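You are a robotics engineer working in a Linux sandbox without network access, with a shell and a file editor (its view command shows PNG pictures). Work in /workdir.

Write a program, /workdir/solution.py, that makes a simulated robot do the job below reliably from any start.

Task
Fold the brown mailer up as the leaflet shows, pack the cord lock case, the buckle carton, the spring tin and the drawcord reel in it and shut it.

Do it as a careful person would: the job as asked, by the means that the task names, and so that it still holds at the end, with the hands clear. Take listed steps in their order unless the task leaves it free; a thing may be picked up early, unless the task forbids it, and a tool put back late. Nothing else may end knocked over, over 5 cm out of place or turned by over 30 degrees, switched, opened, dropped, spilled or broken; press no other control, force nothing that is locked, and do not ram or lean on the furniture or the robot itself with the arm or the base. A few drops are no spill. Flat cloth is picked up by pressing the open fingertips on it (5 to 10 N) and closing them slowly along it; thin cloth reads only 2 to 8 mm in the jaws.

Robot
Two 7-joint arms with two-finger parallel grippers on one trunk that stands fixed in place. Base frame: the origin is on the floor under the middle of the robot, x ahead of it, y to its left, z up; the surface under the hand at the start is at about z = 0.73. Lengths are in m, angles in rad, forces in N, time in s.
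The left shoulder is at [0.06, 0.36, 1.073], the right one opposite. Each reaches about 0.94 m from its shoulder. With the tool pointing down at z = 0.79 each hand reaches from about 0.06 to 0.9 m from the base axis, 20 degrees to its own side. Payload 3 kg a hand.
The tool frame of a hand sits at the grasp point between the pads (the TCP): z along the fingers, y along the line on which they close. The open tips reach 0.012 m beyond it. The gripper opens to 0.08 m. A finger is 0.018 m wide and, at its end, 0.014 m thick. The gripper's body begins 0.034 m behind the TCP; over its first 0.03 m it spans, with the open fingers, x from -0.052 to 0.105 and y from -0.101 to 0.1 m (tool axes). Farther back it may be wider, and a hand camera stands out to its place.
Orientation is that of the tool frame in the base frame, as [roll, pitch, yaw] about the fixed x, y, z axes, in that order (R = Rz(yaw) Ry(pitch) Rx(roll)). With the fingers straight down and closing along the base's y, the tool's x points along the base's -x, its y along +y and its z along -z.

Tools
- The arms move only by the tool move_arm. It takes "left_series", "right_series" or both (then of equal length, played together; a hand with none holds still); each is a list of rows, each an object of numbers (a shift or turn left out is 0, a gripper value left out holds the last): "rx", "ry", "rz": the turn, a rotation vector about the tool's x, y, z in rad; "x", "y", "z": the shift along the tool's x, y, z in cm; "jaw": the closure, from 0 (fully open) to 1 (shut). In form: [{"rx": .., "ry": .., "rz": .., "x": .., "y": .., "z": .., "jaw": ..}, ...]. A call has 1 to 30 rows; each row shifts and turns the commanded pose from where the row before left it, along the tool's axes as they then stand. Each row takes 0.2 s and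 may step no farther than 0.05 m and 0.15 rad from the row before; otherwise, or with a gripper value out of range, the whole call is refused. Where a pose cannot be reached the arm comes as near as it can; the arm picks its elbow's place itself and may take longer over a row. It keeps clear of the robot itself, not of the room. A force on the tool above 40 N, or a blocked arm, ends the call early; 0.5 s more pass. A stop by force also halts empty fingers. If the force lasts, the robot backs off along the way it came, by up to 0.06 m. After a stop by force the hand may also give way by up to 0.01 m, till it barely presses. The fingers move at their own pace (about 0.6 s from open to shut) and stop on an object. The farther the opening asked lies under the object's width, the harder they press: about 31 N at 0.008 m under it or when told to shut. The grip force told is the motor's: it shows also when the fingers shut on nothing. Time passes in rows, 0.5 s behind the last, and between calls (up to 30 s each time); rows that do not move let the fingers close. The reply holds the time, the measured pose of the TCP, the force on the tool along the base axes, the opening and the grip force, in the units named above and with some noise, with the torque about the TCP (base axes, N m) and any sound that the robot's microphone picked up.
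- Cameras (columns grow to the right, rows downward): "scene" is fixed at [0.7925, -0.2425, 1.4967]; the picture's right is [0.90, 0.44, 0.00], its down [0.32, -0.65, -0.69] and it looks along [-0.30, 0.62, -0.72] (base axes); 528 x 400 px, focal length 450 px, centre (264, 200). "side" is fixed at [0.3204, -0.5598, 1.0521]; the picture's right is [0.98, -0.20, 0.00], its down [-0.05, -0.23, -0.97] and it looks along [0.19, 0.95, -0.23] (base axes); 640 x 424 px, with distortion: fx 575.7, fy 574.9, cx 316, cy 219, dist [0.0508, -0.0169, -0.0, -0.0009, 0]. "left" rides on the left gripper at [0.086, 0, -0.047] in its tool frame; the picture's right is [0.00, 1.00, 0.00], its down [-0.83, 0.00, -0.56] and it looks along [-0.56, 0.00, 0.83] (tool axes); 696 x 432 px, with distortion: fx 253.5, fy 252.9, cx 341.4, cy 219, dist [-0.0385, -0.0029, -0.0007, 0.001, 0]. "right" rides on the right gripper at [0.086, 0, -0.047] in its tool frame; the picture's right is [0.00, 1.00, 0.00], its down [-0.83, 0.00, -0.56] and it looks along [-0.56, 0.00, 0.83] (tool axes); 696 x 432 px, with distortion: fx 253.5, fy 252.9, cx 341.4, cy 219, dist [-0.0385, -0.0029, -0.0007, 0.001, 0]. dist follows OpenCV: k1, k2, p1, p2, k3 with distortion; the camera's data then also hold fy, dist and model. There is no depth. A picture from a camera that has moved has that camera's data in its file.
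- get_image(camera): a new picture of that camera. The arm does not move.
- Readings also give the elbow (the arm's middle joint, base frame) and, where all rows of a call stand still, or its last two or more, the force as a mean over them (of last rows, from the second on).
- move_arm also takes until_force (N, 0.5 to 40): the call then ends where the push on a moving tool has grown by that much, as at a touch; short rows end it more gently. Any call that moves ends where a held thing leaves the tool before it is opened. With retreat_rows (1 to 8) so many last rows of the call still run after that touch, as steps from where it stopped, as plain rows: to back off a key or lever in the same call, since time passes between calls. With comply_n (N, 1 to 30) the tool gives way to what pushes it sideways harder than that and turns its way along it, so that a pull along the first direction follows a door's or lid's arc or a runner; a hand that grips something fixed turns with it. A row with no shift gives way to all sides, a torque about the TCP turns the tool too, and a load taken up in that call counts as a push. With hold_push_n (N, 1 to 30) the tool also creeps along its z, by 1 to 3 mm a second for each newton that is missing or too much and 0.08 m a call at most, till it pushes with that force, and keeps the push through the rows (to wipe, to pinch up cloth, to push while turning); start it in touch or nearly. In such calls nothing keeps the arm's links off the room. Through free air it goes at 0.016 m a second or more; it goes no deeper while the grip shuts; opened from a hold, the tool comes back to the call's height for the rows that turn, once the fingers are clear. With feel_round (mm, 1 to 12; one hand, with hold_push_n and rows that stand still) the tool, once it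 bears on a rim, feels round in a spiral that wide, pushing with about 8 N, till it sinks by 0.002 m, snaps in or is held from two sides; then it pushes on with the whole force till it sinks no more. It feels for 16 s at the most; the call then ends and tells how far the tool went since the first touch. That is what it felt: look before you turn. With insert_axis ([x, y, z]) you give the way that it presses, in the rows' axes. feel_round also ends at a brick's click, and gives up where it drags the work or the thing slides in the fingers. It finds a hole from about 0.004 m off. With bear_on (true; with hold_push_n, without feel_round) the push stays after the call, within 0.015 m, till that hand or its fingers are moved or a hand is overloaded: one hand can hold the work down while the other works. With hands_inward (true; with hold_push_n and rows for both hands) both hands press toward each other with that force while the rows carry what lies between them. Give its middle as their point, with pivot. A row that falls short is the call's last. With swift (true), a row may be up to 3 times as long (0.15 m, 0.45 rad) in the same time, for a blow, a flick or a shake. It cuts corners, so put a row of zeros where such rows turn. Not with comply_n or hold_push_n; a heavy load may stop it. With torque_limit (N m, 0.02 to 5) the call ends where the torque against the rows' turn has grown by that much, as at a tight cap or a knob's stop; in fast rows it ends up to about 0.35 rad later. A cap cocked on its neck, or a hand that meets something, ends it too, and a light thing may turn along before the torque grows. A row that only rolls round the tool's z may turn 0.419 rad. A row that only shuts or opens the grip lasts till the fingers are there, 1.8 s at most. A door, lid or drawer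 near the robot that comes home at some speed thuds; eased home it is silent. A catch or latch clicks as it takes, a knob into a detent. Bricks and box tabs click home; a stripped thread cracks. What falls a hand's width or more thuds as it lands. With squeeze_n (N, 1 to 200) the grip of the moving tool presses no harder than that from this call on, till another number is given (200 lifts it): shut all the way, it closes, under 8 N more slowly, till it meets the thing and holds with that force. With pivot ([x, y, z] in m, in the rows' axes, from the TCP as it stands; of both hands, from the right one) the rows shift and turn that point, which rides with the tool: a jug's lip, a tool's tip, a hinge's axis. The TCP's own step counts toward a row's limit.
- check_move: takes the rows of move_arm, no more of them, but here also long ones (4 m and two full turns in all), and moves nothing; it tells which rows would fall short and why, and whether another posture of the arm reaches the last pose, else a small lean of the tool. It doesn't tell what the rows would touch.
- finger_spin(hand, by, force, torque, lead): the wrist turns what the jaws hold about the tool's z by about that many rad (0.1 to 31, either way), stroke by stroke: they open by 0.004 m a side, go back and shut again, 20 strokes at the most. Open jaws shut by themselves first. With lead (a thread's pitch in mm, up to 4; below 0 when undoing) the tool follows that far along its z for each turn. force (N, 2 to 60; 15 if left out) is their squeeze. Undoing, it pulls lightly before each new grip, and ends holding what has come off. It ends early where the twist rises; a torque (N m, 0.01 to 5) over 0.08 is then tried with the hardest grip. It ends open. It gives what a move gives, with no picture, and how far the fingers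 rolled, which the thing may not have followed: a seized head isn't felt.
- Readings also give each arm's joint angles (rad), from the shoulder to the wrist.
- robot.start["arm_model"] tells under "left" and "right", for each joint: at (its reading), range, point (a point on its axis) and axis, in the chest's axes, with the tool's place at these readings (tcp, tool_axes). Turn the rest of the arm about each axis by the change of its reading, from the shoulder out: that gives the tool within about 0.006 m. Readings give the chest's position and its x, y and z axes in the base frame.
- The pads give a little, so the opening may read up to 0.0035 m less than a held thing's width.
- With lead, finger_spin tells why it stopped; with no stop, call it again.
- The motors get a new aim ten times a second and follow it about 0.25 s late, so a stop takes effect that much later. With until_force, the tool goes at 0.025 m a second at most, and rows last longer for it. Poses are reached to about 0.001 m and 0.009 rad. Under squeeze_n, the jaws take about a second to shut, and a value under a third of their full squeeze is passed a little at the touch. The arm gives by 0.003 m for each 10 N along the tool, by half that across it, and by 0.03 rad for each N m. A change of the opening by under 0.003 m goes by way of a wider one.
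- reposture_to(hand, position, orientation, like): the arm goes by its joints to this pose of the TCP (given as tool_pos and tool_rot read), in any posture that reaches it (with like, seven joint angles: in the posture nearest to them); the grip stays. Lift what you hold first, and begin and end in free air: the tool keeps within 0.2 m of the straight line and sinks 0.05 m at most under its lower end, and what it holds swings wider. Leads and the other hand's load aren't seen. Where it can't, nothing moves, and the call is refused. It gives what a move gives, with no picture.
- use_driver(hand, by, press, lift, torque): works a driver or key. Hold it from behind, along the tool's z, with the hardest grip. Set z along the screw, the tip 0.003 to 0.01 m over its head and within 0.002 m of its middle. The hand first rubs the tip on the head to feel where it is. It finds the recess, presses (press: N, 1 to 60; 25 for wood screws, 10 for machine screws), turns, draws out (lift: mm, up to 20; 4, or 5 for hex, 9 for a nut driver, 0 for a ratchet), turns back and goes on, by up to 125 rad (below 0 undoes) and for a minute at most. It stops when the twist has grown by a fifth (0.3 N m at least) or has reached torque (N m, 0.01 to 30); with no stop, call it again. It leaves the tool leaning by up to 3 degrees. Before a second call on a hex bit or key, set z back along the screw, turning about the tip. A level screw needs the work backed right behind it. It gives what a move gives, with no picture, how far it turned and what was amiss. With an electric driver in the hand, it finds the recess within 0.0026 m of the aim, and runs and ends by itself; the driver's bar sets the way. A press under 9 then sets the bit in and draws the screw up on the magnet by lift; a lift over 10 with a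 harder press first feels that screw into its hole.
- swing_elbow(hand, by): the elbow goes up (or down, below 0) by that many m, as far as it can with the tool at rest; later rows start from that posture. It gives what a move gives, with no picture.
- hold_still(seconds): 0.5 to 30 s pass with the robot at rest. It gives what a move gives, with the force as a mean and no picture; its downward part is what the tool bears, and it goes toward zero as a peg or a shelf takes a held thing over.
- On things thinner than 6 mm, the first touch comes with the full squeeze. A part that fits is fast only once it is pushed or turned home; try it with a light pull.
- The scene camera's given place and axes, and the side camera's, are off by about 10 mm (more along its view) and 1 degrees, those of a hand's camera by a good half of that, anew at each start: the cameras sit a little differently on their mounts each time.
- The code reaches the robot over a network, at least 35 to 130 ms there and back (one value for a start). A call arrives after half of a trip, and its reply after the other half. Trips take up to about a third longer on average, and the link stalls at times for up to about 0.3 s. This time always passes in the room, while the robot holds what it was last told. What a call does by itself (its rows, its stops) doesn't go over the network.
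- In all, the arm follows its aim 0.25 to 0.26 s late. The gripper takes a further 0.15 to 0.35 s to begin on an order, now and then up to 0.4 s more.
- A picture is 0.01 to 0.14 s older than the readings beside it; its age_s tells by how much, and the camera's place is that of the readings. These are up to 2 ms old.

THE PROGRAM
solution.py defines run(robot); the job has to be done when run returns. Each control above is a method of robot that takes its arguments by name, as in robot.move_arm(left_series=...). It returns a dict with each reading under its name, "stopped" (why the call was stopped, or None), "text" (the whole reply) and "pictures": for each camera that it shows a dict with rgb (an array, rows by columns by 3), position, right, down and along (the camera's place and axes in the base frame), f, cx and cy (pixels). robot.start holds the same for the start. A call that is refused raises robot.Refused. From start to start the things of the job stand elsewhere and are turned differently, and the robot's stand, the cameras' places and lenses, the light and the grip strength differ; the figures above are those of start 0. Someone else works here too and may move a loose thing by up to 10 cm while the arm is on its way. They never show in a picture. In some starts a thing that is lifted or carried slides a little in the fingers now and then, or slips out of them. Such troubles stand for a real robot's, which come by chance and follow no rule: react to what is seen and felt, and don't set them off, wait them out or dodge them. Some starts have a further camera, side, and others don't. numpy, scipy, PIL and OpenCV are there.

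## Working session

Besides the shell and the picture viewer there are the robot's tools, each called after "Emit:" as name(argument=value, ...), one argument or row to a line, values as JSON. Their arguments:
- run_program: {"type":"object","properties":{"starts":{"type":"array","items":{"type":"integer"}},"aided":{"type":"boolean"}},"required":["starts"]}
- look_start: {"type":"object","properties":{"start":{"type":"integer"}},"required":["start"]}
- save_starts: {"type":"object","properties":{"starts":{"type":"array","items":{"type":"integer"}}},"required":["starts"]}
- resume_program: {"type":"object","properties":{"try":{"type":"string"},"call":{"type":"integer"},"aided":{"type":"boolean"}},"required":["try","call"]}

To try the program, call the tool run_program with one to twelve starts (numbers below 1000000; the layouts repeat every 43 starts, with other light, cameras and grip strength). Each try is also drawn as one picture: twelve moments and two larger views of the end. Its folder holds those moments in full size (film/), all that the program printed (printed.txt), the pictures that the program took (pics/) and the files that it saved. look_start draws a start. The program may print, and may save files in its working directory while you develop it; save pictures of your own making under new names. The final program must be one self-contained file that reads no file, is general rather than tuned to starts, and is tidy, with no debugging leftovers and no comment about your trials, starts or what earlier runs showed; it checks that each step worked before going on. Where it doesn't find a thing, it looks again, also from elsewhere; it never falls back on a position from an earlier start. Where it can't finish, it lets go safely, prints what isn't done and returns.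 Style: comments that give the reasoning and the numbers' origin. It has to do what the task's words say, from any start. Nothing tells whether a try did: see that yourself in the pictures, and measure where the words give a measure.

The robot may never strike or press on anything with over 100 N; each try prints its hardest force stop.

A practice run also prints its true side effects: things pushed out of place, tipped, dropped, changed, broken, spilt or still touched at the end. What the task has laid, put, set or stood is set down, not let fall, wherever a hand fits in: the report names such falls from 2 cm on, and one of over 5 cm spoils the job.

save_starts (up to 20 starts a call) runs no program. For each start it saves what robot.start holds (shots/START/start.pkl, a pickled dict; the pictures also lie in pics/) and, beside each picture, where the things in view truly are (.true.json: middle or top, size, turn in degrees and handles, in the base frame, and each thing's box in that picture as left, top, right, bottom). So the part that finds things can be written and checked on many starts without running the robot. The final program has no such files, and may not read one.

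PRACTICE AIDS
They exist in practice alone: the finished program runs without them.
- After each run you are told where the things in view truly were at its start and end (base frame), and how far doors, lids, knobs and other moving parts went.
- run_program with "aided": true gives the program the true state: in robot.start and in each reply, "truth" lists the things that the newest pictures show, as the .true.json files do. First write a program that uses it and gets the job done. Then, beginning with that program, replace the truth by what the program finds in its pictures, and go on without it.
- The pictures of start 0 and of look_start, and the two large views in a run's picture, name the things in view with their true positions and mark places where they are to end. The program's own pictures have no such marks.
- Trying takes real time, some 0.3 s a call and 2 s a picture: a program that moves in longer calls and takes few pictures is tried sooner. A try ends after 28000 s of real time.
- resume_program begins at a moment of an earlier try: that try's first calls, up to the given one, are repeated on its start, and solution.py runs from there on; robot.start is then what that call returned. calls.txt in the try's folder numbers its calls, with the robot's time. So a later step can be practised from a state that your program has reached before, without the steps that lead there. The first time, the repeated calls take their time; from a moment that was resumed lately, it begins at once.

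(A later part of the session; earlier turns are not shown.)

Emit:
run_program(
  starts=[113,124,125,126,127,128,129,130,131,132,133,134],
  aided=true,
)

```text
start 113: the program ran to its end; ended at 845 s after 462 calls; force stops 1, the hardest at 40 N; side effects: none; picture: runs/075_start113/film.png
truly, at the start (base frame, m): brown mailer middle [0.461, 0.128, 0.731], turned -147.0 degrees; cord lock case middle [0.576, 0.405, 0.741], turned 103.0 degrees; brown mailer inside top [0.463, 0.125, 0.733], turned -147.0 degrees; buckle carton middle [0.705, 0.43, 0.74], turned -157.0 degrees; spring tin middle [0.438, 0.526, 0.74], turned 109.0 degrees; drawcord reel middle [0.464, 0.341, 0.74], turned 166.0 degrees; brown mailer back wall middle [0.507, 0.057, 0.731], turned to -0.0 degrees (shut 90.0, open 0.0); brown mailer right back ear middle [0.41, -0.003, 0.731], turned to 0.0 degrees (shut 90.0, open 0.0); brown mailer lid middle [0.551, -0.013, 0.731], turned to -0.0 degrees (shut 90.0, open 0.0); brown mailer right outer wall middle [0.358, 0.062, 0.731], turned to -0.0 degrees (shut 90.0, open 0.0); brown mailer right lid wing middle [0.465, -0.069, 0.731], turned to 0.0 degrees (shut 90.0, open 0.0); brown mailer left back ear middle [0.602, 0.12, 0.731], turned to 0.0 degrees (shut 90.0, open 0.0); brown mailer right wall top middle [0.331, 0.045, 0.731], turned to 0.0 degrees (shut 90.0, open 0.0); brown mailer front wall middle [0.416, 0.199, 0.731], turned to 0.0 degrees (shut 90.0, open 0.0); brown mailer left lid wing middle [0.639, 0.042, 0.731], turned to 0.0 degrees (shut 90.0, open 0.0); brown mailer left outer wall middle [0.564, 0.194, 0.731], turned to -0.0 degrees (shut 90.0, open 0.0)
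truly, at the end (base frame, m): brown mailer middle [0.491, 0.092, 0.731], turned -91.0 degrees; cord lock case middle [0.519, 0.112, 0.744], turned 89.0 degrees; brown mailer inside top [0.495, 0.092, 0.733], turned -91.0 degrees; buckle carton middle [0.466, 0.052, 0.743], turned -91.0 degrees; spring tin middle [0.516, 0.045, 0.743], turned 24.0 degrees; drawcord reel middle [0.469, 0.125, 0.743], turned 44.0 degrees; brown mailer left wall top middle [0.493, 0.182, 0.789], turned to 94.9 degrees (shut 90.0, open 0.0); brown mailer right wall top middle [0.489, 0.002, 0.79], turned to 81.5 degrees (shut 90.0, open 0.0); brown mailer left lid wing middle [0.498, 0.173, 0.767], turned to 94.3 degrees (shut 90.0, open 0.0); brown mailer left outer wall middle [0.493, 0.186, 0.761], turned to 89.5 degrees (shut 90.0, open 0.0); brown mailer left front ear middle [0.461, 0.183, 0.76], turned to 89.5 degrees (shut 90.0, open 0.0); brown mailer left inner wall middle [0.493, 0.179, 0.76], turned to 85.3 degrees (shut 90.0, open 0.0); brown mailer left back ear middle [0.526, 0.182, 0.761], turned to 89.4 degrees (shut 90.0, open 0.0); brown mailer right lid wing middle [0.495, 0.012, 0.767], turned to 94.5 degrees (shut 90.0, open 0.0); brown mailer right outer wall middle [0.489, -0.001, 0.761], turned to 89.5 degrees (shut 90.0, open 0.0); brown mailer right inner wall middle [0.489, 0.006, 0.762], turned to 97.7 degrees (shut 90.0, open 0.0)
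truly, parts that move: brown mailer back wall turns from 90 (shut) to 0 (open) degrees: -0 at the start, -0 to 91.3 on the way, 85.3 at the end; brown mailer right back ear turns from 90 (shut) to 0 (open) degrees: 0 at the start, -0.4 to 142.8 on the way, 89.5 at the end; brown mailer lid turns from 90 (shut) to 0 (open) degrees: -0 at the start, -3.7 to 95.7 on the way, 95.5 at the end; brown mailer right outer wall turns from 90 (shut) to 0 (open) degrees: -0 at the start, -0.2 to 93 on the way, 89.5 at the end; brown mailer right lid wing turns from 90 (shut) to 0 (open) degrees: 0 at the start, -0.8 to 172 on the way, 94.5 at the end; brown mailer left back ear turns from 90 (shut) to 0 (open) degrees: 0 at the start, -0.4 to 145.3 on the way, 89.4 at the end; brown mailer right wall top turns from 90 (shut) to 0 (open) degrees: 0 at the start, -0.5 to 98.7 on the way, 81.5 at the end; brown mailer front wall turns from 90 (shut) to 0 (open) degrees: 0 at the start, 0 to 124.1 on the way, 88.4 at the end
[462] === end t=845 real 622 B=85? rbe=90? L=96? rO=90 rW=94

start 124: the program ran to its end; ended at 735 s after 394 calls; force stops 0; side effects: none; picture: runs/075_start124/film.png
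truly, at the start (base frame, m): brown mailer middle [0.539, 0.151, 0.731], turned 162.0 degrees; cord lock case middle [0.525, 0.417, 0.741], turned 23.0 degrees; brown mailer inside top [0.538, 0.148, 0.733], turned 162.0 degrees; buckle carton middle [0.518, 0.508, 0.74], turned -37.0 degrees; spring tin middle [0.635, 0.416, 0.74], turned 22.0 degrees; drawcord reel middle [0.628, 0.304, 0.74], turned 55.0 degrees; brown mailer back wall middle [0.513, 0.071, 0.731], turned to -0.0 degrees (shut 90.0, open 0.0); brown mailer lid middle [0.486, -0.007, 0.731], turned to -0.0 degrees (shut 90.0, open 0.0); brown mailer left back ear middle [0.621, 0.036, 0.731], turned to 0.0 degrees (shut 90.0, open 0.0); brown mailer left lid wing middle [0.584, -0.041, 0.731], turned to 0.0 degrees (shut 90.0, open 0.0); brown mailer tuck flap middle [0.461, -0.083, 0.731], turned to -0.0 degrees (shut 90.0, open 0.0); brown mailer right back ear middle [0.405, 0.109, 0.731], turned to 0.0 degrees (shut 90.0, open 0.0); brown mailer right lid wing middle [0.388, 0.025, 0.731], turned to 0.0 degrees (shut 90.0, open 0.0); brown mailer left outer wall middle [0.656, 0.112, 0.731], turned to -0.0 degrees (shut 90.0, open 0.0); brown mailer left wall top middle [0.686, 0.102, 0.731], turned to 0.0 degrees (shut 90.0, open 0.0); brown mailer right outer wall middle [0.423, 0.19, 0.731], turned to -0.0 degrees (shut 90.0, open 0.0)
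truly, at the end (base frame, m): brown mailer middle [0.476, 0.081, 0.731], turned -87.0 degrees; cord lock case middle [0.503, 0.104, 0.744], turned 93.0 degrees; brown mailer inside top [0.48, 0.081, 0.733], turned -87.0 degrees; buckle carton middle [0.456, 0.039, 0.743], turned -87.0 degrees; spring tin middle [0.503, 0.041, 0.743], turned 59.0 degrees; drawcord reel middle [0.45, 0.113, 0.743], turned 88.0 degrees; brown mailer left wall top middle [0.472, 0.171, 0.789], turned to 93.1 degrees (shut 90.0, open 0.0); brown mailer right wall top middle [0.48, -0.009, 0.79], turned to 83.2 degrees (shut 90.0, open 0.0); brown mailer left lid wing middle [0.477, 0.161, 0.768], turned to 94.7 degrees (shut 90.0, open 0.0); brown mailer right lid wing middle [0.485, 0.0, 0.768], turned to 93.5 degrees (shut 90.0, open 0.0); brown mailer left outer wall middle [0.472, 0.174, 0.761], turned to 89.5 degrees (shut 90.0, open 0.0); brown mailer right outer wall middle [0.48, -0.013, 0.761], turned to 89.5 degrees (shut 90.0, open 0.0); brown mailer left back ear middle [0.505, 0.172, 0.761], turned to 89.4 degrees (shut 90.0, open 0.0); brown mailer right inner wall middle [0.48, -0.005, 0.762], turned to 96.1 degrees (shut 90.0, open 0.0); brown mailer left inner wall middle [0.472, 0.167, 0.761], turned to 86.2 degrees (shut 90.0, open 0.0); brown mailer right front ear middle [0.448, -0.011, 0.76], turned to 89.5 degrees (shut 90.0, open 0.0)
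truly, parts that move: brown mailer back wall turns from 90 (shut) to 0 (open) degrees: -0 at the start, -0.1 to 91.3 on the way, 85.9 at the end; brown mailer lid turns from 90 (shut) to 0 (open) degrees: -0 at the start, -0.9 to 93.9 on the way, 93.8 at the end; brown mailer left back ear turns from 90 (shut) to 0 (open) degrees: 0 at the start, 0 to 142.9 on the way, 89.4 at the end; brown mailer left lid wing turns from 90 (shut) to 0 (open) degrees: 0 at the start, -1 to 172 on the way, 94.7 at the end; brown mailer tuck flap turns from 90 (shut) to 0 (open) degrees: -0 at the start, -2.7 to 102.1 on the way, 85 at the end; brown mailer right back ear turns from 90 (shut) to 0 (open) degrees: 0 at the start, 0 to 144.6 on the way, 89.5 at the end; brown mailer right lid wing turns from 90 (shut) to 0 (open) degrees: 0 at the start, -1.5 to 172 on the way, 93.5 at the end; brown mailer left outer wall turns from 90 (shut) to 0 (open) degrees: -0 at the start, -0 to 90.4 on the way, 89.5 at the end
[394] === end t=735 real 544 B=86? L=94? lbe=89 lW=95 T=85?

start 125: the program ran to its end; ended at 735 s after 397 calls; force stops 1, the hardest at 40 N; side effects: none; picture: runs/075_start125/film.png
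truly, at the start (base frame, m): brown mailer middle [0.427, 0.137, 0.731], turned -32.0 degrees; cord lock case middle [0.359, 0.392, 0.741], turned -159.0 degrees; brown mailer inside top [0.429, 0.14, 0.733], turned -32.0 degrees; buckle carton middle [0.52, 0.576, 0.74], turned 30.0 degrees; spring tin middle [0.609, 0.483, 0.74], turned 53.0 degrees; drawcord reel middle [0.486, 0.461, 0.74], turned 30.0 degrees; brown mailer right inner wall middle [0.586, 0.038, 0.731], turned to 0.0 degrees (shut 90.0, open 0.0); brown mailer left lid wing middle [0.428, 0.334, 0.731], turned to 0.0 degrees (shut 90.0, open 0.0); brown mailer right wall top middle [0.559, 0.055, 0.731], turned to 0.0 degrees (shut 90.0, open 0.0); brown mailer right outer wall middle [0.531, 0.072, 0.731], turned to -0.0 degrees (shut 90.0, open 0.0); brown mailer left back ear middle [0.374, 0.268, 0.731], turned to 0.0 degrees (shut 90.0, open 0.0); mailer leaflet middle [0.824, 0.197, 0.863], turned -85.0 degrees; brown mailer right front ear middle [0.481, 0.006, 0.731], turned to -0.0 degrees (shut 90.0, open 0.0); brown mailer right back ear middle [0.568, 0.147, 0.731], turned to 0.0 degrees (shut 90.0, open 0.0); brown mailer left inner wall middle [0.269, 0.235, 0.731], turned to 0.0 degrees (shut 90.0, open 0.0); brown mailer left wall top middle [0.296, 0.218, 0.731], turned to 0.0 degrees (shut 90.0, open 0.0)
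truly, at the end (base frame, m): brown mailer middle [0.48, 0.141, 0.731], turned -90.0 degrees; cord lock case middle [0.51, 0.164, 0.744], turned -90.0 degrees; brown mailer inside top [0.484, 0.141, 0.733], turned -90.0 degrees; buckle carton middle [0.454, 0.101, 0.743], turned -91.0 degrees; spring tin middle [0.508, 0.098, 0.743], turned 86.0 degrees; drawcord reel middle [0.456, 0.175, 0.743], turned 30.0 degrees; brown mailer left wall top middle [0.48, 0.231, 0.79], turned to 88.4 degrees (shut 90.0, open 0.0); brown mailer right wall top middle [0.479, 0.051, 0.79], turned to 85.0 degrees (shut 90.0, open 0.0); brown mailer left lid wing middle [0.481, 0.222, 0.767], turned to 93.4 degrees (shut 90.0, open 0.0); brown mailer left outer wall middle [0.48, 0.235, 0.761], turned to 89.5 degrees (shut 90.0, open 0.0); brown mailer left inner wall middle [0.48, 0.228, 0.761], turned to 90.9 degrees (shut 90.0, open 0.0); brown mailer left front ear middle [0.448, 0.231, 0.76], turned to 89.5 degrees (shut 90.0, open 0.0); brown mailer left back ear middle [0.511, 0.231, 0.759], turned to 89.5 degrees (shut 90.0, open 0.0); brown mailer right outer wall middle [0.479, 0.048, 0.761], turned to 89.5 degrees (shut 90.0, open 0.0); brown mailer right lid wing middle [0.48, 0.061, 0.767], turned to 95.8 degrees (shut 90.0, open 0.0); brown mailer right inner wall middle [0.479, 0.055, 0.762], turned to 94.3 degrees (shut 90.0, open 0.0)
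truly, parts that move: brown mailer right inner wall turns from 90 (shut) to 0 (open) degrees: 0 at the start, 0 to 109.1 on the way, 94.3 at the end; brown mailer left lid wing turns from 90 (shut) to 0 (open) degrees: 0 at the start, -2.9 to 172 on the way, 93.4 at the end; brown mailer right wall top turns from 90 (shut) to 0 (open) degrees: 0 at the start, -0.5 to 97.9 on the way, 85 at the end; brown mailer right outer wall turns from 90 (shut) to 0 (open) degrees: -0 at the start, -0 to 91.6 on the way, 89.5 at the end; brown mailer left back ear turns from 90 (shut) to 0 (open) degrees: 0 at the start, 0 to 146.6 on the way, 89.5 at the end; brown mailer right front ear turns from 90 (shut) to 0 (open) degrees: -0 at the start, -0 to 93.7 on the way, 89.5 at the end; brown mailer right back ear turns from 90 (shut) to 0 (open) degrees: 0 at the start, 0 to 139.7 on the way, 89.5 at the end; brown mailer left inner wall turns from 90 (shut) to 0 (open) degrees: 0 at the start, 0 to 110.1 on the way, 90.9 at the end
[397] === end t=734 real 522 rI=94 lW=93 rP=85 rO=90 lbe=90

start 126: the program ran to its end; ended at 720 s after 383 calls; force stops 1, the hardest at 40 N; side effects: none; picture: runs/075_start126/film.png
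truly, at the start (base frame, m): brown mailer middle [0.438, 0.076, 0.731], turned 142.0 degrees; cord lock case middle [0.627, 0.276, 0.741], turned 48.0 degrees; brown mailer inside top [0.436, 0.073, 0.733], turned 142.0 degrees; buckle carton middle [0.448, 0.331, 0.74], turned 109.0 degrees; spring tin middle [0.658, 0.4, 0.74], turned -91.0 degrees; drawcord reel middle [0.734, 0.387, 0.74], turned 91.0 degrees; brown mailer left inner wall middle [0.586, -0.037, 0.731], turned to 0.0 degrees (shut 90.0, open 0.0); brown mailer left wall top middle [0.561, -0.018, 0.731], turned to 0.0 degrees (shut 90.0, open 0.0); brown mailer left outer wall middle [0.536, 0.002, 0.731], turned to -0.0 degrees (shut 90.0, open 0.0); brown mailer left front ear middle [0.58, 0.073, 0.731], turned to -0.0 degrees (shut 90.0, open 0.0); brown mailer left back ear middle [0.478, -0.059, 0.731], turned to 0.0 degrees (shut 90.0, open 0.0); brown mailer front wall middle [0.49, 0.143, 0.731], turned to 0.0 degrees (shut 90.0, open 0.0); brown mailer left lid wing middle [0.418, -0.12, 0.731], turned to 0.0 degrees (shut 90.0, open 0.0); brown mailer back wall middle [0.387, 0.009, 0.731], turned to -0.0 degrees (shut 90.0, open 0.0); liner ring middle [0.475, -0.265, 0.75], turned -90.0 degrees; mailer leaflet middle [0.884, 0.189, 0.863], turned -94.0 degrees
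truly, at the end (base frame, m): brown mailer middle [0.481, 0.028, 0.731], turned -88.0 degrees; cord lock case middle [0.508, 0.052, 0.744], turned 92.0 degrees; brown mailer inside top [0.485, 0.028, 0.733], turned -88.0 degrees; buckle carton middle [0.46, -0.013, 0.743], turned -88.0 degrees; spring tin middle [0.507, -0.014, 0.743], turned -112.0 degrees; drawcord reel middle [0.456, 0.06, 0.743], turned -177.0 degrees; brown mailer right wall top middle [0.484, -0.062, 0.79], turned to 84.0 degrees (shut 90.0, open 0.0); brown mailer left wall top middle [0.478, 0.118, 0.789], turned to 93.8 degrees (shut 90.0, open 0.0); brown mailer left lid wing middle [0.483, 0.109, 0.768], turned to 93.6 degrees (shut 90.0, open 0.0); brown mailer right lid wing middle [0.488, -0.052, 0.768], turned to 93.8 degrees (shut 90.0, open 0.0); brown mailer left outer wall middle [0.478, 0.121, 0.761], turned to 89.5 degrees (shut 90.0, open 0.0); brown mailer right outer wall middle [0.484, -0.065, 0.761], turned to 89.5 degrees (shut 90.0, open 0.0); brown mailer right inner wall middle [0.484, -0.058, 0.762], turned to 95.3 degrees (shut 90.0, open 0.0); brown mailer left back ear middle [0.511, 0.119, 0.761], turned to 89.4 degrees (shut 90.0, open 0.0); brown mailer left inner wall middle [0.478, 0.114, 0.761], turned to 85.5 degrees (shut 90.0, open 0.0); brown mailer right front ear middle [0.452, -0.063, 0.76], turned to 89.5 degrees (shut 90.0, open 0.0)
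truly, parts that move: brown mailer left inner wall turns from 90 (shut) to 0 (open) degrees: 0 at the start, 0 to 107 on the way, 85.5 at the end; brown mailer left wall top turns from 90 (shut) to 0 (open) degrees: 0 at the start, 0 to 94.9 on the way, 93.8 at the end; brown mailer left outer wall turns from 90 (shut) to 0 (open) degrees: -0 at the start, -0 to 90.4 on the way, 89.5 at the end; brown mailer left front ear turns from 90 (shut) to 0 (open) degrees: -0 at the start, -0 to 90 on the way, 89.5 at the end; brown mailer left back ear turns from 90 (shut) to 0 (open) degrees: 0 at the start, 0 to 147.4 on the way, 89.4 at the end; brown mailer front wall turns from 90 (shut) to 0 (open) degrees: 0 at the start, 0 to 124 on the way, 88.7 at the end; brown mailer left lid wing turns from 90 (shut) to 0 (open) degrees: 0 at the start, -1.8 to 172 on the way, 93.6 at the end; brown mailer back wall turns from 90 (shut) to 0 (open) degrees: -0 at the start, -0.1 to 91.3 on the way, 86.1 at the end
[383] === end t=720 real 539 lI=86 lP=94 lO=90 lfe=90? lbe=8

start 127: the program ran to its end; ended at 710 s after 373 calls; force stops 0; side effects: none; picture: runs/075_start127/film.png
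truly, at the start (base frame, m): brown mailer middle [0.463, 0.125, 0.731], turned 144.0 degrees; cord lock case middle [0.532, 0.396, 0.741], turned 33.0 degrees; brown mailer inside top [0.461, 0.121, 0.733], turned 144.0 degrees; buckle carton middle [0.669, 0.379, 0.74], turned -20.0 degrees; spring tin middle [0.634, 0.509, 0.74], turned 148.0 degrees; drawcord reel middle [0.37, 0.343, 0.74], turned 13.0 degrees; brown mailer left back ear middle [0.508, -0.01, 0.731], turned to 0.0 degrees (shut 90.0, open 0.0); brown mailer back wall middle [0.414, 0.056, 0.731], turned to -0.0 degrees (shut 90.0, open 0.0); brown mailer left outer wall middle [0.563, 0.053, 0.731], turned to -0.0 degrees (shut 90.0, open 0.0); brown mailer left wall top middle [0.589, 0.034, 0.731], turned to 0.0 degrees (shut 90.0, open 0.0); brown mailer left lid wing middle [0.449, -0.072, 0.731], turned to 0.0 degrees (shut 90.0, open 0.0); brown mailer lid middle [0.366, -0.012, 0.731], turned to -0.0 degrees (shut 90.0, open 0.0); brown mailer left inner wall middle [0.615, 0.016, 0.731], turned to 0.0 degrees (shut 90.0, open 0.0); brown mailer left front ear middle [0.605, 0.126, 0.731], turned to -0.0 degrees (shut 90.0, open 0.0); brown mailer front wall middle [0.513, 0.193, 0.731], turned to 0.0 degrees (shut 90.0, open 0.0); brown mailer right back ear middle [0.322, 0.124, 0.731], turned to 0.0 degrees (shut 90.0, open 0.0)
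truly, at the end (base frame, m): brown mailer middle [0.478, 0.086, 0.731], turned -90.0 degrees; brown mailer inside top [0.482, 0.086, 0.733], turned -90.0 degrees; buckle carton middle [0.454, 0.046, 0.743], turned 90.0 degrees; brown mailer left wall top middle [0.478, 0.176, 0.79], turned to 87.1 degrees (shut 90.0, open 0.0); brown mailer right wall top middle [0.479, -0.005, 0.79], turned to 82.1 degrees (shut 90.0, open 0.0); brown mailer left lid wing middle [0.481, 0.166, 0.767], turned to 93.2 degrees (shut 90.0, open 0.0); brown mailer left outer wall middle [0.478, 0.179, 0.761], turned to 89.5 degrees (shut 90.0, open 0.0); brown mailer left inner wall middle [0.478, 0.172, 0.761], turned to 92.2 degrees (shut 90.0, open 0.0); brown mailer right lid wing middle [0.481, 0.005, 0.767], turned to 95.1 degrees (shut 90.0, open 0.0); brown mailer left back ear middle [0.51, 0.176, 0.76], turned to 89.5 degrees (shut 90.0, open 0.0); brown mailer right outer wall middle [0.479, -0.008, 0.761], turned to 89.6 degrees (shut 90.0, open 0.0); brown mailer left front ear middle [0.447, 0.176, 0.76], turned to 89.5 degrees (shut 90.0, open 0.0); brown mailer right inner wall middle [0.479, -0.001, 0.762], turned to 97.1 degrees (shut 90.0, open 0.0); liner ring middle [0.425, -0.215, 0.75], turned -90.0 degrees; brown mailer lid middle [0.481, 0.086, 0.789], turned to 92.3 degrees (shut 90.0, open 0.0); brown mailer tuck flap middle [0.427, 0.085, 0.762], turned to 87.0 degrees (shut 90.0, open 0.0)
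truly, parts that move: brown mailer left back ear turns from 90 (shut) to 0 (open) degrees: 0 at the start, 0 to 146.1 on the way, 89.5 at the end; brown mailer back wall turns from 90 (shut) to 0 (open) degrees: -0 at the start, -0 to 91.3 on the way, 88.6 at the end; brown mailer left outer wall turns from 90 (shut) to 0 (open) degrees: -0 at the start, -0 to 90.4 on the way, 89.5 at the end; brown mailer left wall top turns from 90 (shut) to 0 (open) degrees: 0 at the start, -0.2 to 89.1 on the way, 87.1 at the end; brown mailer left lid wing turns from 90 (shut) to 0 (open) degrees: 0 at the start, -3 to 172 on the way, 93.2 at the end; brown mailer lid turns from 90 (shut) to 0 (open) degrees: -0 at the start, -0.9 to 92.3 on the way, 92.3 at the end; brown mailer left inner wall turns from 90 (shut) to 0 (open) degrees: 0 at the start, 0 to 109.3 on the way, 92.2 at the end; brown mailer left front ear turns from 90 (shut) to 0 (open) degrees: -0 at the start, -0.2 to 90 on the way, 89.5 at the end
[373] === end t=710 real 540 lbe=90 B=89? lO=90 lP=87 lW=93

start 128: the program ran to its end; ended at 700 s after 373 calls; force stops 0; side effects: none; picture: runs/075_start128/film.png
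truly, at the start (base frame, m): brown mailer middle [0.49, 0.055, 0.731], turned -160.0 degrees; cord lock case middle [0.631, 0.285, 0.741], turned 51.0 degrees; brown mailer inside top [0.491, 0.051, 0.733], turned -160.0 degrees; buckle carton middle [0.333, 0.331, 0.74], turned -141.0 degrees; spring tin middle [0.338, 0.249, 0.74], turned -127.0 degrees; drawcord reel middle [0.577, 0.503, 0.74], turned 104.0 degrees; brown mailer front wall middle [0.461, 0.134, 0.731], turned to 0.0 degrees (shut 90.0, open 0.0); brown mailer back wall middle [0.519, -0.025, 0.731], turned to -0.0 degrees (shut 90.0, open 0.0); brown mailer right outer wall middle [0.375, 0.013, 0.731], turned to -0.0 degrees (shut 90.0, open 0.0); brown mailer left outer wall middle [0.605, 0.097, 0.731], turned to -0.0 degrees (shut 90.0, open 0.0); brown mailer right front ear middle [0.354, 0.094, 0.731], turned to -0.0 degrees (shut 90.0, open 0.0); brown mailer right back ear middle [0.411, -0.062, 0.731], turned to 0.0 degrees (shut 90.0, open 0.0); brown mailer right wall top middle [0.345, 0.002, 0.731], turned to 0.0 degrees (shut 90.0, open 0.0); brown mailer left front ear middle [0.569, 0.172, 0.731], turned to -0.0 degrees (shut 90.0, open 0.0); brown mailer left back ear middle [0.626, 0.016, 0.731], turned to 0.0 degrees (shut 90.0, open 0.0); brown mailer left wall top middle [0.635, 0.108, 0.731], turned to 0.0 degrees (shut 90.0, open 0.0)
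truly, at the end (base frame, m): brown mailer middle [0.484, 0.03, 0.731], turned -91.0 degrees; cord lock case middle [0.513, 0.051, 0.744], turned 89.0 degrees; brown mailer inside top [0.488, 0.03, 0.733], turned -91.0 degrees; buckle carton middle [0.46, -0.009, 0.743], turned 89.0 degrees; spring tin middle [0.51, -0.015, 0.743], turned -138.0 degrees; drawcord reel middle [0.458, 0.064, 0.743], turned 117.0 degrees; brown mailer left wall top middle [0.485, 0.12, 0.79], turned to 87.7 degrees (shut 90.0, open 0.0); brown mailer right wall top middle [0.482, -0.061, 0.789], turned to 93.4 degrees (shut 90.0, open 0.0); brown mailer left lid wing middle [0.49, 0.11, 0.767], turned to 95.2 degrees (shut 90.0, open 0.0); brown mailer left outer wall middle [0.485, 0.123, 0.761], turned to 89.5 degrees (shut 90.0, open 0.0); brown mailer right lid wing middle [0.487, -0.051, 0.767], turned to 93.9 degrees (shut 90.0, open 0.0); brown mailer right outer wall middle [0.482, -0.064, 0.761], turned to 89.5 degrees (shut 90.0, open 0.0); brown mailer left inner wall middle [0.485, 0.116, 0.761], turned to 91.6 degrees (shut 90.0, open 0.0); brown mailer left front ear middle [0.454, 0.12, 0.759], turned to 89.5 degrees (shut 90.0, open 0.0); brown mailer left back ear middle [0.518, 0.119, 0.761], turned to 89.4 degrees (shut 90.0, open 0.0); brown mailer right inner wall middle [0.482, -0.057, 0.761], turned to 85.9 degrees (shut 90.0, open 0.0)
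truly, parts that move: brown mailer front wall turns from 90 (shut) to 0 (open) degrees: 0 at the start, 0 to 124.9 on the way, 89.5 at the end; brown mailer back wall turns from 90 (shut) to 0 (open) degrees: -0 at the start, -0.1 to 91.3 on the way, 86 at the end; brown mailer right outer wall turns from 90 (shut) to 0 (open) degrees: -0 at the start, -0.1 to 92.2 on the way, 89.5 at the end; brown mailer left outer wall turns from 90 (shut) to 0 (open) degrees: -0 at the start, -0 to 90.4 on the way, 89.5 at the end; brown mailer right front ear turns from 90 (shut) to 0 (open) degrees: -0 at the start, -0 to 94.7 on the way, 89.5 at the end; brown mailer right back ear turns from 90 (shut) to 0 (open) degrees: 0 at the start, 0 to 137.8 on the way, 89.5 at the end; brown mailer right wall top turns from 90 (shut) to 0 (open) degrees: 0 at the start, -0.5 to 95.3 on the way, 93.4 at the end; brown mailer left front ear turns from 90 (shut) to 0 (open) degrees: -0 at the start, -0 to 90 on the way, 89.5 at the end
[373] === end t=700 real 509 F=90? B=86? rO=90 lO=90 rfe=90?

start 129: the program ran to its end; ended at 732 s after 375 calls; force stops 0; side effects: none; picture: runs/075_start129/film.png
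truly, at the start (base frame, m): brown mailer middle [0.448, 0.131, 0.731], turned -64.0 degrees; cord lock case middle [0.448, 0.426, 0.741], turned 75.0 degrees; brown mailer inside top [0.451, 0.133, 0.733], turned -64.0 degrees; buckle carton middle [0.6, 0.409, 0.74], turned -19.0 degrees; spring tin middle [0.743, 0.546, 0.74], turned 11.0 degrees; drawcord reel middle [0.36, 0.527, 0.74], turned 147.0 degrees; brown mailer right back ear middle [0.572, 0.065, 0.731], turned to 0.0 degrees (shut 90.0, open 0.0); brown mailer right lid wing middle [0.644, 0.112, 0.731], turned to 0.0 degrees (shut 90.0, open 0.0); brown mailer right inner wall middle [0.529, -0.037, 0.731], turned to 0.0 degrees (shut 90.0, open 0.0); brown mailer right wall top middle [0.515, -0.008, 0.731], turned to 0.0 degrees (shut 90.0, open 0.0); brown mailer right outer wall middle [0.501, 0.021, 0.731], turned to -0.0 degrees (shut 90.0, open 0.0); brown mailer lid middle [0.598, 0.204, 0.731], turned to -0.0 degrees (shut 90.0, open 0.0); brown mailer back wall middle [0.524, 0.168, 0.731], turned to -0.0 degrees (shut 90.0, open 0.0); brown mailer tuck flap middle [0.67, 0.239, 0.731], turned to -0.0 degrees (shut 90.0, open 0.0); brown mailer right front ear middle [0.422, -0.008, 0.731], turned to -0.0 degrees (shut 90.0, open 0.0); brown mailer left inner wall middle [0.366, 0.299, 0.731], turned to 0.0 degrees (shut 90.0, open 0.0)
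truly, at the end (base frame, m): brown mailer middle [0.477, 0.133, 0.731], turned -89.0 degrees; cord lock case middle [0.505, 0.155, 0.744], turned -89.0 degrees; brown mailer inside top [0.481, 0.133, 0.733], turned -89.0 degrees; buckle carton middle [0.455, 0.094, 0.743], turned 91.0 degrees; spring tin middle [0.504, 0.088, 0.743], turned -118.0 degrees; drawcord reel middle [0.451, 0.166, 0.743], turned 178.0 degrees; brown mailer left wall top middle [0.476, 0.223, 0.79], turned to 87.5 degrees (shut 90.0, open 0.0); brown mailer right wall top middle [0.478, 0.042, 0.79], turned to 82.4 degrees (shut 90.0, open 0.0); brown mailer left lid wing middle [0.48, 0.213, 0.767], turned to 93.8 degrees (shut 90.0, open 0.0); brown mailer left outer wall middle [0.476, 0.226, 0.761], turned to 89.5 degrees (shut 90.0, open 0.0); brown mailer right lid wing middle [0.482, 0.052, 0.767], turned to 94.4 degrees (shut 90.0, open 0.0); brown mailer right outer wall middle [0.478, 0.039, 0.761], turned to 89.5 degrees (shut 90.0, open 0.0); brown mailer left inner wall middle [0.476, 0.219, 0.761], turned to 91.8 degrees (shut 90.0, open 0.0); brown mailer left back ear middle [0.508, 0.223, 0.76], turned to 89.5 degrees (shut 90.0, open 0.0); brown mailer right inner wall middle [0.478, 0.046, 0.762], turned to 96.8 degrees (shut 90.0, open 0.0); brown mailer left front ear middle [0.444, 0.222, 0.76], turned to 89.5 degrees (shut 90.0, open 0.0)
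truly, parts that move: brown mailer right back ear turns from 90 (shut) to 0 (open) degrees: 0 at the start, 0 to 142.8 on the way, 89.5 at the end; brown mailer right lid wing turns from 90 (shut) to 0 (open) degrees: 0 at the start, -1.4 to 172 on the way, 94.4 at the end; brown mailer right inner wall turns from 90 (shut) to 0 (open) degrees: 0 at the start, 0 to 108.2 on the way, 96.8 at the end; brown mailer right wall top turns from 90 (shut) to 0 (open) degrees: 0 at the start, -0.5 to 95.4 on the way, 82.4 at the end; brown mailer right outer wall turns from 90 (shut) to 0 (open) degrees: -0 at the start, -0.1 to 91.3 on the way, 89.5 at the end; brown mailer lid turns from 90 (shut) to 0 (open) degrees: -0 at the start, -0 to 93.7 on the way, 93.7 at the end; brown mailer back wall turns from 90 (shut) to 0 (open) degrees: -0 at the start, -0.1 to 91.3 on the way, 87.2 at the end; brown mailer tuck flap turns from 90 (shut) to 0 (open) degrees: -0 at the start, -3 to 103.5 on the way, 85.3 at the end
[375] === end t=732 real 527 rbe=90? rW=94 rI=97 rP=82 rO=90

start 130: the program ran to its end; ended at 698 s after 369 calls; force stops 0; side effects: none; picture: runs/075_start130/film.png
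truly, at the start (base frame, m): brown mailer middle [0.407, 0.123, 0.731], turned -76.0 degrees; cord lock case middle [0.71, 0.515, 0.741], turned -104.0 degrees; brown mailer inside top [0.411, 0.124, 0.733], turned -76.0 degrees; buckle carton middle [0.647, 0.332, 0.74], turned 173.0 degrees; spring tin middle [0.52, 0.343, 0.74], turned -155.0 degrees; drawcord reel middle [0.427, 0.523, 0.74], turned 56.0 degrees; brown mailer right lid wing middle [0.596, 0.065, 0.731], turned to 0.0 degrees (shut 90.0, open 0.0); brown mailer right back ear middle [0.516, 0.033, 0.731], turned to 0.0 degrees (shut 90.0, open 0.0); brown mailer right outer wall middle [0.438, 0.004, 0.731], turned to -0.0 degrees (shut 90.0, open 0.0); brown mailer right wall top middle [0.446, -0.027, 0.731], turned to 0.0 degrees (shut 90.0, open 0.0); brown mailer lid middle [0.569, 0.165, 0.731], turned to -0.0 degrees (shut 90.0, open 0.0); brown mailer right inner wall middle [0.454, -0.058, 0.731], turned to 0.0 degrees (shut 90.0, open 0.0); brown mailer back wall middle [0.489, 0.144, 0.731], turned to -0.0 degrees (shut 90.0, open 0.0); brown mailer tuck flap middle [0.646, 0.185, 0.731], turned to -0.0 degrees (shut 90.0, open 0.0); brown mailer left inner wall middle [0.36, 0.304, 0.731], turned to 0.0 degrees (shut 90.0, open 0.0); brown mailer right front ear middle [0.355, -0.008, 0.731], turned to -0.0 degrees (shut 90.0, open 0.0)
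truly, at the end (base frame, m): brown mailer middle [0.487, 0.08, 0.731], turned -90.0 degrees; cord lock case middle [0.517, 0.104, 0.744], turned 90.0 degrees; brown mailer inside top [0.491, 0.08, 0.733], turned -90.0 degrees; buckle carton middle [0.466, 0.04, 0.743], turned -90.0 degrees; spring tin middle [0.515, 0.038, 0.743], turned -114.0 degrees; drawcord reel middle [0.462, 0.114, 0.743], turned -34.0 degrees; brown mailer right wall top middle [0.487, -0.01, 0.79], turned to 83.4 degrees (shut 90.0, open 0.0); brown mailer left wall top middle [0.487, 0.171, 0.79], turned to 88.1 degrees (shut 90.0, open 0.0); brown mailer right lid wing middle [0.494, 0.0, 0.767], turned to 94.6 degrees (shut 90.0, open 0.0); brown mailer right outer wall middle [0.487, -0.013, 0.761], turned to 89.5 degrees (shut 90.0, open 0.0); brown mailer left lid wing middle [0.494, 0.161, 0.767], turned to 92.5 degrees (shut 90.0, open 0.0); brown mailer right inner wall middle [0.487, -0.006, 0.762], turned to 95.8 degrees (shut 90.0, open 0.0); brown mailer left outer wall middle [0.487, 0.174, 0.761], turned to 89.5 degrees (shut 90.0, open 0.0); brown mailer right front ear middle [0.456, -0.01, 0.759], turned to 89.5 degrees (shut 90.0, open 0.0); brown mailer right back ear middle [0.521, -0.01, 0.761], turned to 89.4 degrees (shut 90.0, open 0.0); brown mailer left inner wall middle [0.487, 0.167, 0.761], turned to 91.2 degrees (shut 90.0, open 0.0)
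truly, parts that move: brown mailer right lid wing turns from 90 (shut) to 0 (open) degrees: 0 at the start, -0.7 to 172 on the way, 94.6 at the end; brown mailer right back ear turns from 90 (shut) to 0 (open) degrees: 0 at the start, 0 to 143.5 on the way, 89.4 at the end; brown mailer right outer wall turns from 90 (shut) to 0 (open) degrees: -0 at the start, -0.1 to 91.3 on the way, 89.5 at the end; brown mailer right wall top turns from 90 (shut) to 0 (open) degrees: 0 at the start, -0.5 to 97.2 on the way, 83.4 at the end; brown mailer lid turns from 90 (shut) to 0 (open) degrees: -0 at the start, -0.9 to 96.7 on the way, 96.7 at the end; brown mailer right inner wall turns from 90 (shut) to 0 (open) degrees: 0 at the start, 0 to 109.5 on the way, 95.8 at the end; brown mailer back wall turns from 90 (shut) to 0 (open) degrees: -0 at the start, -0 to 91.3 on the way, 84.9 at the end; brown mailer tuck flap turns from 90 (shut) to 0 (open) degrees: -0 at the start, -2.3 to 103.3 on the way, 82.1 at the end
[369] === end t=698 real 511 rW=95 rbe=89 rO=90 rP=83 L=97?

start 131: the program ran to its end; ended at 720 s after 388 calls; force stops 0; side effects: none; picture: runs/075_start131/film.png
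truly, at the start (base frame, m): brown mailer middle [0.51, 0.026, 0.731], turned -126.0 degrees; cord lock case middle [0.656, 0.27, 0.741], turned 107.0 degrees; brown mailer inside top [0.513, 0.024, 0.733], turned -126.0 degrees; buckle carton middle [0.695, 0.405, 0.74], turned 92.0 degrees; spring tin middle [0.697, 0.487, 0.74], turned -139.0 degrees; drawcord reel middle [0.482, 0.315, 0.74], turned 57.0 degrees; brown mailer right outer wall middle [0.438, -0.073, 0.731], turned to -0.0 degrees (shut 90.0, open 0.0); brown mailer right back ear middle [0.51, -0.115, 0.731], turned to 0.0 degrees (shut 90.0, open 0.0); brown mailer right wall top middle [0.419, -0.099, 0.731], turned to 0.0 degrees (shut 90.0, open 0.0); brown mailer right inner wall middle [0.4, -0.125, 0.731], turned to 0.0 degrees (shut 90.0, open 0.0); brown mailer back wall middle [0.578, -0.024, 0.731], turned to -0.0 degrees (shut 90.0, open 0.0); brown mailer right front ear middle [0.375, -0.018, 0.731], turned to -0.0 degrees (shut 90.0, open 0.0); brown mailer right lid wing middle [0.585, -0.156, 0.731], turned to 0.0 degrees (shut 90.0, open 0.0); brown mailer front wall middle [0.442, 0.075, 0.731], turned to 0.0 degrees (shut 90.0, open 0.0); brown mailer lid middle [0.645, -0.072, 0.731], turned to -0.0 degrees (shut 90.0, open 0.0); liner ring middle [0.525, -0.265, 0.75], turned -90.0 degrees
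truly, at the end (base frame, m): brown mailer middle [0.477, 0.035, 0.731], turned -90.0 degrees; cord lock case middle [0.508, 0.057, 0.744], turned 90.0 degrees; brown mailer inside top [0.481, 0.035, 0.733], turned -90.0 degrees; buckle carton middle [0.457, -0.004, 0.743], turned 90.0 degrees; spring tin middle [0.505, -0.008, 0.743], turned -111.0 degrees; drawcord reel middle [0.452, 0.069, 0.743], turned 71.0 degrees; brown mailer left wall top middle [0.477, 0.125, 0.79], turned to 87.9 degrees (shut 90.0, open 0.0); brown mailer right wall top middle [0.478, -0.055, 0.79], turned to 84.6 degrees (shut 90.0, open 0.0); brown mailer left lid wing middle [0.483, 0.115, 0.767], turned to 94.7 degrees (shut 90.0, open 0.0); brown mailer left outer wall middle [0.477, 0.129, 0.761], turned to 89.5 degrees (shut 90.0, open 0.0); brown mailer right lid wing middle [0.484, -0.045, 0.767], turned to 95.0 degrees (shut 90.0, open 0.0); brown mailer right outer wall middle [0.478, -0.058, 0.761], turned to 89.5 degrees (shut 90.0, open 0.0); brown mailer left inner wall middle [0.477, 0.122, 0.761], turned to 91.4 degrees (shut 90.0, open 0.0); brown mailer left back ear middle [0.511, 0.125, 0.761], turned to 89.4 degrees (shut 90.0, open 0.0); brown mailer right inner wall middle [0.478, -0.051, 0.762], turned to 94.7 degrees (shut 90.0, open 0.0); brown mailer left front ear middle [0.446, 0.125, 0.76], turned to 89.5 degrees (shut 90.0, open 0.0)
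truly, parts that move: brown mailer right outer wall turns from 90 (shut) to 0 (open) degrees: -0 at the start, -0 to 91.9 on the way, 89.5 at the end; brown mailer right back ear turns from 90 (shut) to 0 (open) degrees: 0 at the start, 0 to 143.9 on the way, 89.5 at the end; brown mailer right wall top turns from 90 (shut) to 0 (open) degrees: 0 at the start, -0.5 to 98.1 on the way, 84.6 at the end; brown mailer right inner wall turns from 90 (shut) to 0 (open) degrees: 0 at the start, 0 to 110.9 on the way, 94.7 at the end; brown mailer back wall turns from 90 (shut) to 0 (open) degrees: -0 at the start, -0 to 91.3 on the way, 85.2 at the end; brown mailer right front ear turns from 90 (shut) to 0 (open) degrees: -0 at the start, -0.1 to 94.2 on the way, 89.5 at the end; brown mailer right lid wing turns from 90 (shut) to 0 (open) degrees: 0 at the start, -0.9 to 172 on the way, 95 at the end; brown mailer front wall turns from 90 (shut) to 0 (open) degrees: 0 at the start, 0 to 123.9 on the way, 89.1 at the end
[388] === end t=720 real 524 rO=90 rbe=90? rP=85 rI=95 B=85?

start 132: the program ran to its end; ended at 757 s after 402 calls; force stops 1, the hardest at 40 N; side effects: none; picture: runs/075_start132/film.png
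truly, at the start (base frame, m): brown mailer middle [0.573, 0.222, 0.731], turned 127.0 degrees; cord lock case middle [0.57, 0.44, 0.741], turned 166.0 degrees; brown mailer inside top [0.57, 0.22, 0.733], turned 127.0 degrees; buckle carton middle [0.432, 0.491, 0.74], turned 53.0 degrees; spring tin middle [0.71, 0.405, 0.74], turned -156.0 degrees; drawcord reel middle [0.668, 0.574, 0.74], turned 146.0 degrees; brown mailer left lid wing middle [0.5, 0.039, 0.731], turned to 0.0 degrees (shut 90.0, open 0.0); brown mailer lid middle [0.439, 0.122, 0.731], turned to -0.0 degrees (shut 90.0, open 0.0); brown mailer left back ear middle [0.575, 0.081, 0.731], turned to 0.0 degrees (shut 90.0, open 0.0); brown mailer back wall middle [0.505, 0.172, 0.731], turned to -0.0 degrees (shut 90.0, open 0.0); brown mailer tuck flap middle [0.375, 0.075, 0.731], turned to -0.0 degrees (shut 90.0, open 0.0); liner ring middle [0.475, -0.115, 0.75], turned -90.0 degrees; brown mailer right lid wing middle [0.377, 0.205, 0.731], turned to 0.0 degrees (shut 90.0, open 0.0); brown mailer left outer wall middle [0.646, 0.124, 0.731], turned to -0.0 degrees (shut 90.0, open 0.0); brown mailer left wall top middle [0.665, 0.098, 0.731], turned to 0.0 degrees (shut 90.0, open 0.0); brown mailer right back ear middle [0.438, 0.264, 0.731], turned to 0.0 degrees (shut 90.0, open 0.0)
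truly, at the end (base frame, m): brown mailer middle [0.477, 0.187, 0.731], turned -90.0 degrees; cord lock case middle [0.507, 0.211, 0.744], turned -90.0 degrees; brown mailer inside top [0.481, 0.187, 0.733], turned -90.0 degrees; buckle carton middle [0.454, 0.148, 0.743], turned 90.0 degrees; spring tin middle [0.504, 0.143, 0.743], turned -60.0 degrees; drawcord reel middle [0.453, 0.222, 0.743], turned -154.0 degrees; brown mailer left wall top middle [0.477, 0.277, 0.79], turned to 87.7 degrees (shut 90.0, open 0.0); brown mailer right wall top middle [0.477, 0.097, 0.79], turned to 86.3 degrees (shut 90.0, open 0.0); brown mailer left lid wing middle [0.477, 0.267, 0.767], turned to 93.8 degrees (shut 90.0, open 0.0); brown mailer left outer wall middle [0.477, 0.28, 0.761], turned to 89.5 degrees (shut 90.0, open 0.0); brown mailer left inner wall middle [0.477, 0.273, 0.761], turned to 91.6 degrees (shut 90.0, open 0.0); brown mailer right lid wing middle [0.477, 0.106, 0.767], turned to 94.4 degrees (shut 90.0, open 0.0); brown mailer right outer wall middle [0.477, 0.093, 0.761], turned to 89.5 degrees (shut 90.0, open 0.0); brown mailer left back ear middle [0.507, 0.277, 0.759], turned to 89.5 degrees (shut 90.0, open 0.0); brown mailer left front ear middle [0.445, 0.277, 0.759], turned to 89.5 degrees (shut 90.0, open 0.0); brown mailer right inner wall middle [0.477, 0.1, 0.761], turned to 93.0 degrees (shut 90.0, open 0.0)
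truly, parts that move: brown mailer left lid wing turns from 90 (shut) to 0 (open) degrees: 0 at the start, -3.5 to 172 on the way, 93.8 at the end; brown mailer lid turns from 90 (shut) to 0 (open) degrees: -0 at the start, -0 to 90.8 on the way, 90.8 at the end; brown mailer left back ear turns from 90 (shut) to 0 (open) degrees: 0 at the start, 0 to 146.2 on the way, 89.5 at the end; brown mailer back wall turns from 90 (shut) to 0 (open) degrees: -0 at the start, -0.1 to 91.3 on the way, 90.4 at the end; brown mailer tuck flap turns from 90 (shut) to 0 (open) degrees: -0 at the start, -1.4 to 110.2 on the way, 88.7 at the end; brown mailer right lid wing turns from 90 (shut) to 0 (open) degrees: 0 at the start, -1.1 to 172 on the way, 94.4 at the end; brown mailer left outer wall turns from 90 (shut) to 0 (open) degrees: -0 at the start, -0 to 90.4 on the way, 89.5 at the end; brown mailer left wall top turns from 90 (shut) to 0 (open) degrees: 0 at the start, 0 to 88.9 on the way, 87.7 at the end
[402] === end t=757 real 559 lW=94 L=91? lbe=90 B=90? T=89?

start 133: the program ran to its end; ended at 788 s after 408 calls; force stops 1, the hardest at 40 N; side effects: none; picture: runs/075_start133/film.png
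truly, at the start (base frame, m): brown mailer middle [0.5, 0.119, 0.731], turned -157.0 degrees; cord lock case middle [0.672, 0.325, 0.741], turned -88.0 degrees; brown mailer inside top [0.501, 0.115, 0.733], turned -157.0 degrees; buckle carton middle [0.426, 0.284, 0.74], turned 79.0 degrees; spring tin middle [0.731, 0.405, 0.74], turned -178.0 degrees; drawcord reel middle [0.593, 0.369, 0.74], turned 145.0 degrees; brown mailer back wall middle [0.533, 0.041, 0.731], turned to -0.0 degrees (shut 90.0, open 0.0); brown mailer right back ear middle [0.427, -0.002, 0.731], turned to 0.0 degrees (shut 90.0, open 0.0); brown mailer lid middle [0.565, -0.035, 0.731], turned to -0.0 degrees (shut 90.0, open 0.0); brown mailer right outer wall middle [0.387, 0.071, 0.731], turned to -0.0 degrees (shut 90.0, open 0.0); brown mailer right lid wing middle [0.47, -0.076, 0.731], turned to 0.0 degrees (shut 90.0, open 0.0); brown mailer right wall top middle [0.357, 0.058, 0.731], turned to -0.0 degrees (shut 90.0, open 0.0); brown mailer right inner wall middle [0.328, 0.046, 0.731], turned to -0.0 degrees (shut 90.0, open 0.0); brown mailer left back ear middle [0.637, 0.087, 0.731], turned to 0.0 degrees (shut 90.0, open 0.0); brown mailer front wall middle [0.467, 0.196, 0.731], turned to 0.0 degrees (shut 90.0, open 0.0); brown mailer right front ear middle [0.362, 0.151, 0.731], turned to -0.0 degrees (shut 90.0, open 0.0)
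truly, at the end (base frame, m): brown mailer middle [0.482, 0.037, 0.732], turned -89.0 degrees; cord lock case middle [0.512, 0.061, 0.744], turned -89.0 degrees; brown mailer inside top [0.486, 0.037, 0.733], turned -89.0 degrees; buckle carton middle [0.462, -0.004, 0.743], turned 91.0 degrees; spring tin middle [0.509, -0.005, 0.743], turned -79.0 degrees; drawcord reel middle [0.456, 0.069, 0.743], turned -124.0 degrees; brown mailer left wall top middle [0.481, 0.127, 0.789], turned to 94.9 degrees (shut 90.0, open 0.0); brown mailer right wall top middle [0.484, -0.054, 0.79], turned to 86.9 degrees (shut 90.0, open 0.0); brown mailer left lid wing middle [0.486, 0.117, 0.767], turned to 95.5 degrees (shut 90.0, open 0.0); brown mailer left outer wall middle [0.481, 0.13, 0.761], turned to 89.5 degrees (shut 90.0, open 0.0); brown mailer left inner wall middle [0.481, 0.123, 0.76], turned to 85.1 degrees (shut 90.0, open 0.0); brown mailer left back ear middle [0.514, 0.127, 0.761], turned to 89.5 degrees (shut 90.0, open 0.0); brown mailer left front ear middle [0.45, 0.126, 0.76], turned to 89.5 degrees (shut 90.0, open 0.0); brown mailer right lid wing middle [0.489, -0.044, 0.767], turned to 94.5 degrees (shut 90.0, open 0.0); brown mailer right outer wall middle [0.484, -0.057, 0.761], turned to 89.5 degrees (shut 90.0, open 0.0); brown mailer right inner wall middle [0.484, -0.05, 0.761], turned to 92.3 degrees (shut 90.0, open 0.0)
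truly, parts that move: brown mailer back wall turns from 90 (shut) to 0 (open) degrees: -0 at the start, -0 to 91.3 on the way, 86.4 at the end; brown mailer right back ear turns from 90 (shut) to 0 (open) degrees: 0 at the start, -12.6 to 147.1 on the way, 89.5 at the end; brown mailer lid turns from 90 (shut) to 0 (open) degrees: -0 at the start, -2.5 to 95.1 on the way, 95.1 at the end; brown mailer right outer wall turns from 90 (shut) to 0 (open) degrees: -0 at the start, -0 to 94 on the way, 89.5 at the end; brown mailer right lid wing turns from 90 (shut) to 0 (open) degrees: 0 at the start, -1.6 to 172 on the way, 94.5 at the end; brown mailer right wall top turns from 90 (shut) to 0 (open) degrees: -0 at the start, -0.5 to 96.7 on the way, 86.9 at the end; brown mailer right inner wall turns from 90 (shut) to 0 (open) degrees: -0 at the start, -0 to 101.2 on the way, 92.3 at the end; brown mailer left back ear turns from 90 (shut) to 0 (open) degrees: 0 at the start, -0.1 to 147.8 on the way, 89.5 at the end
[408] === end t=788 real 584 B=86? rbe=90? L=95? rO=90 rW=94

start 134: the program ran to its end; ended at 767 s after 417 calls; force stops 0; side effects: none; picture: runs/075_start134/film.png
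truly, at the start (base frame, m): brown mailer middle [0.419, 0.108, 0.731], turned -68.0 degrees; cord lock case middle [0.624, 0.379, 0.741], turned -35.0 degrees; brown mailer inside top [0.423, 0.11, 0.733], turned -68.0 degrees; buckle carton middle [0.571, 0.492, 0.74], turned 54.0 degrees; spring tin middle [0.387, 0.368, 0.74], turned 53.0 degrees; drawcord reel middle [0.531, 0.365, 0.74], turned 25.0 degrees; brown mailer right back ear middle [0.54, 0.034, 0.731], turned to 0.0 degrees (shut 90.0, open 0.0); brown mailer right lid wing middle [0.614, 0.077, 0.731], turned to 0.0 degrees (shut 90.0, open 0.0); brown mailer left inner wall middle [0.348, 0.281, 0.731], turned to 0.0 degrees (shut 90.0, open 0.0); brown mailer right wall top middle [0.479, -0.035, 0.731], turned to 0.0 degrees (shut 90.0, open 0.0); brown mailer right outer wall middle [0.466, -0.005, 0.731], turned to -0.0 degrees (shut 90.0, open 0.0); brown mailer right inner wall middle [0.491, -0.064, 0.731], turned to 0.0 degrees (shut 90.0, open 0.0); brown mailer back wall middle [0.498, 0.141, 0.731], turned to -0.0 degrees (shut 90.0, open 0.0); brown mailer left wall top middle [0.36, 0.252, 0.731], turned to 0.0 degrees (shut 90.0, open 0.0); brown mailer left back ear middle [0.453, 0.246, 0.731], turned to 0.0 degrees (shut 90.0, open 0.0); brown mailer lid middle [0.574, 0.172, 0.731], turned to -0.0 degrees (shut 90.0, open 0.0)
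truly, at the end (base frame, m): brown mailer middle [0.48, 0.135, 0.731], turned -91.0 degrees; cord lock case middle [0.507, 0.155, 0.744], turned 89.0 degrees; brown mailer inside top [0.484, 0.135, 0.733], turned -91.0 degrees; buckle carton middle [0.458, 0.093, 0.743], turned 89.0 degrees; spring tin middle [0.507, 0.093, 0.743], turned 141.0 degrees; drawcord reel middle [0.456, 0.167, 0.743], turned -51.0 degrees; brown mailer left wall top middle [0.481, 0.225, 0.789], turned to 93.7 degrees (shut 90.0, open 0.0); brown mailer right wall top middle [0.478, 0.044, 0.79], turned to 90.1 degrees (shut 90.0, open 0.0); brown mailer left lid wing middle [0.487, 0.215, 0.767], turned to 95.6 degrees (shut 90.0, open 0.0); brown mailer left outer wall middle [0.481, 0.228, 0.761], turned to 89.5 degrees (shut 90.0, open 0.0); brown mailer left inner wall middle [0.481, 0.221, 0.761], turned to 85.6 degrees (shut 90.0, open 0.0); brown mailer left back ear middle [0.515, 0.224, 0.761], turned to 89.4 degrees (shut 90.0, open 0.0); brown mailer left front ear middle [0.45, 0.225, 0.76], turned to 89.5 degrees (shut 90.0, open 0.0); brown mailer right lid wing middle [0.484, 0.055, 0.767], turned to 96.1 degrees (shut 90.0, open 0.0); brown mailer right outer wall middle [0.478, 0.041, 0.761], turned to 89.5 degrees (shut 90.0, open 0.0); brown mailer right inner wall middle [0.478, 0.048, 0.761], turned to 89.2 degrees (shut 90.0, open 0.0)
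truly, parts that move: brown mailer right back ear turns from 90 (shut) to 0 (open) degrees: 0 at the start, 0 to 139.7 on the way, 89.5 at the end; brown mailer right lid wing turns from 90 (shut) to 0 (open) degrees: 0 at the start, -0.3 to 172 on the way, 96.1 at the end; brown mailer left inner wall turns from 90 (shut) to 0 (open) degrees: 0 at the start, 0 to 108.9 on the way, 85.6 at the end; brown mailer right wall top turns from 90 (shut) to 0 (open) degrees: 0 at the start, -0.5 to 93.4 on the way, 90.1 at the end; brown mailer right outer wall turns from 90 (shut) to 0 (open) degrees: -0 at the start, -0 to 92.4 on the way, 89.5 at the end; brown mailer right inner wall turns from 90 (shut) to 0 (open) degrees: 0 at the start, 0 to 110.8 on the way, 89.2 at the end; brown mailer back wall turns from 90 (shut) to 0 (open) degrees: -0 at the start, -0.1 to 91.3 on the way, 85.7 at the end; brown mailer left wall top turns from 90 (shut) to 0 (open) degrees: 0 at the start, 0 to 94.9 on the way, 93.7 at the end
[417] === end t=766 real 558 rbe=90? rW=96 lI=86 rP=90 rO=90
```

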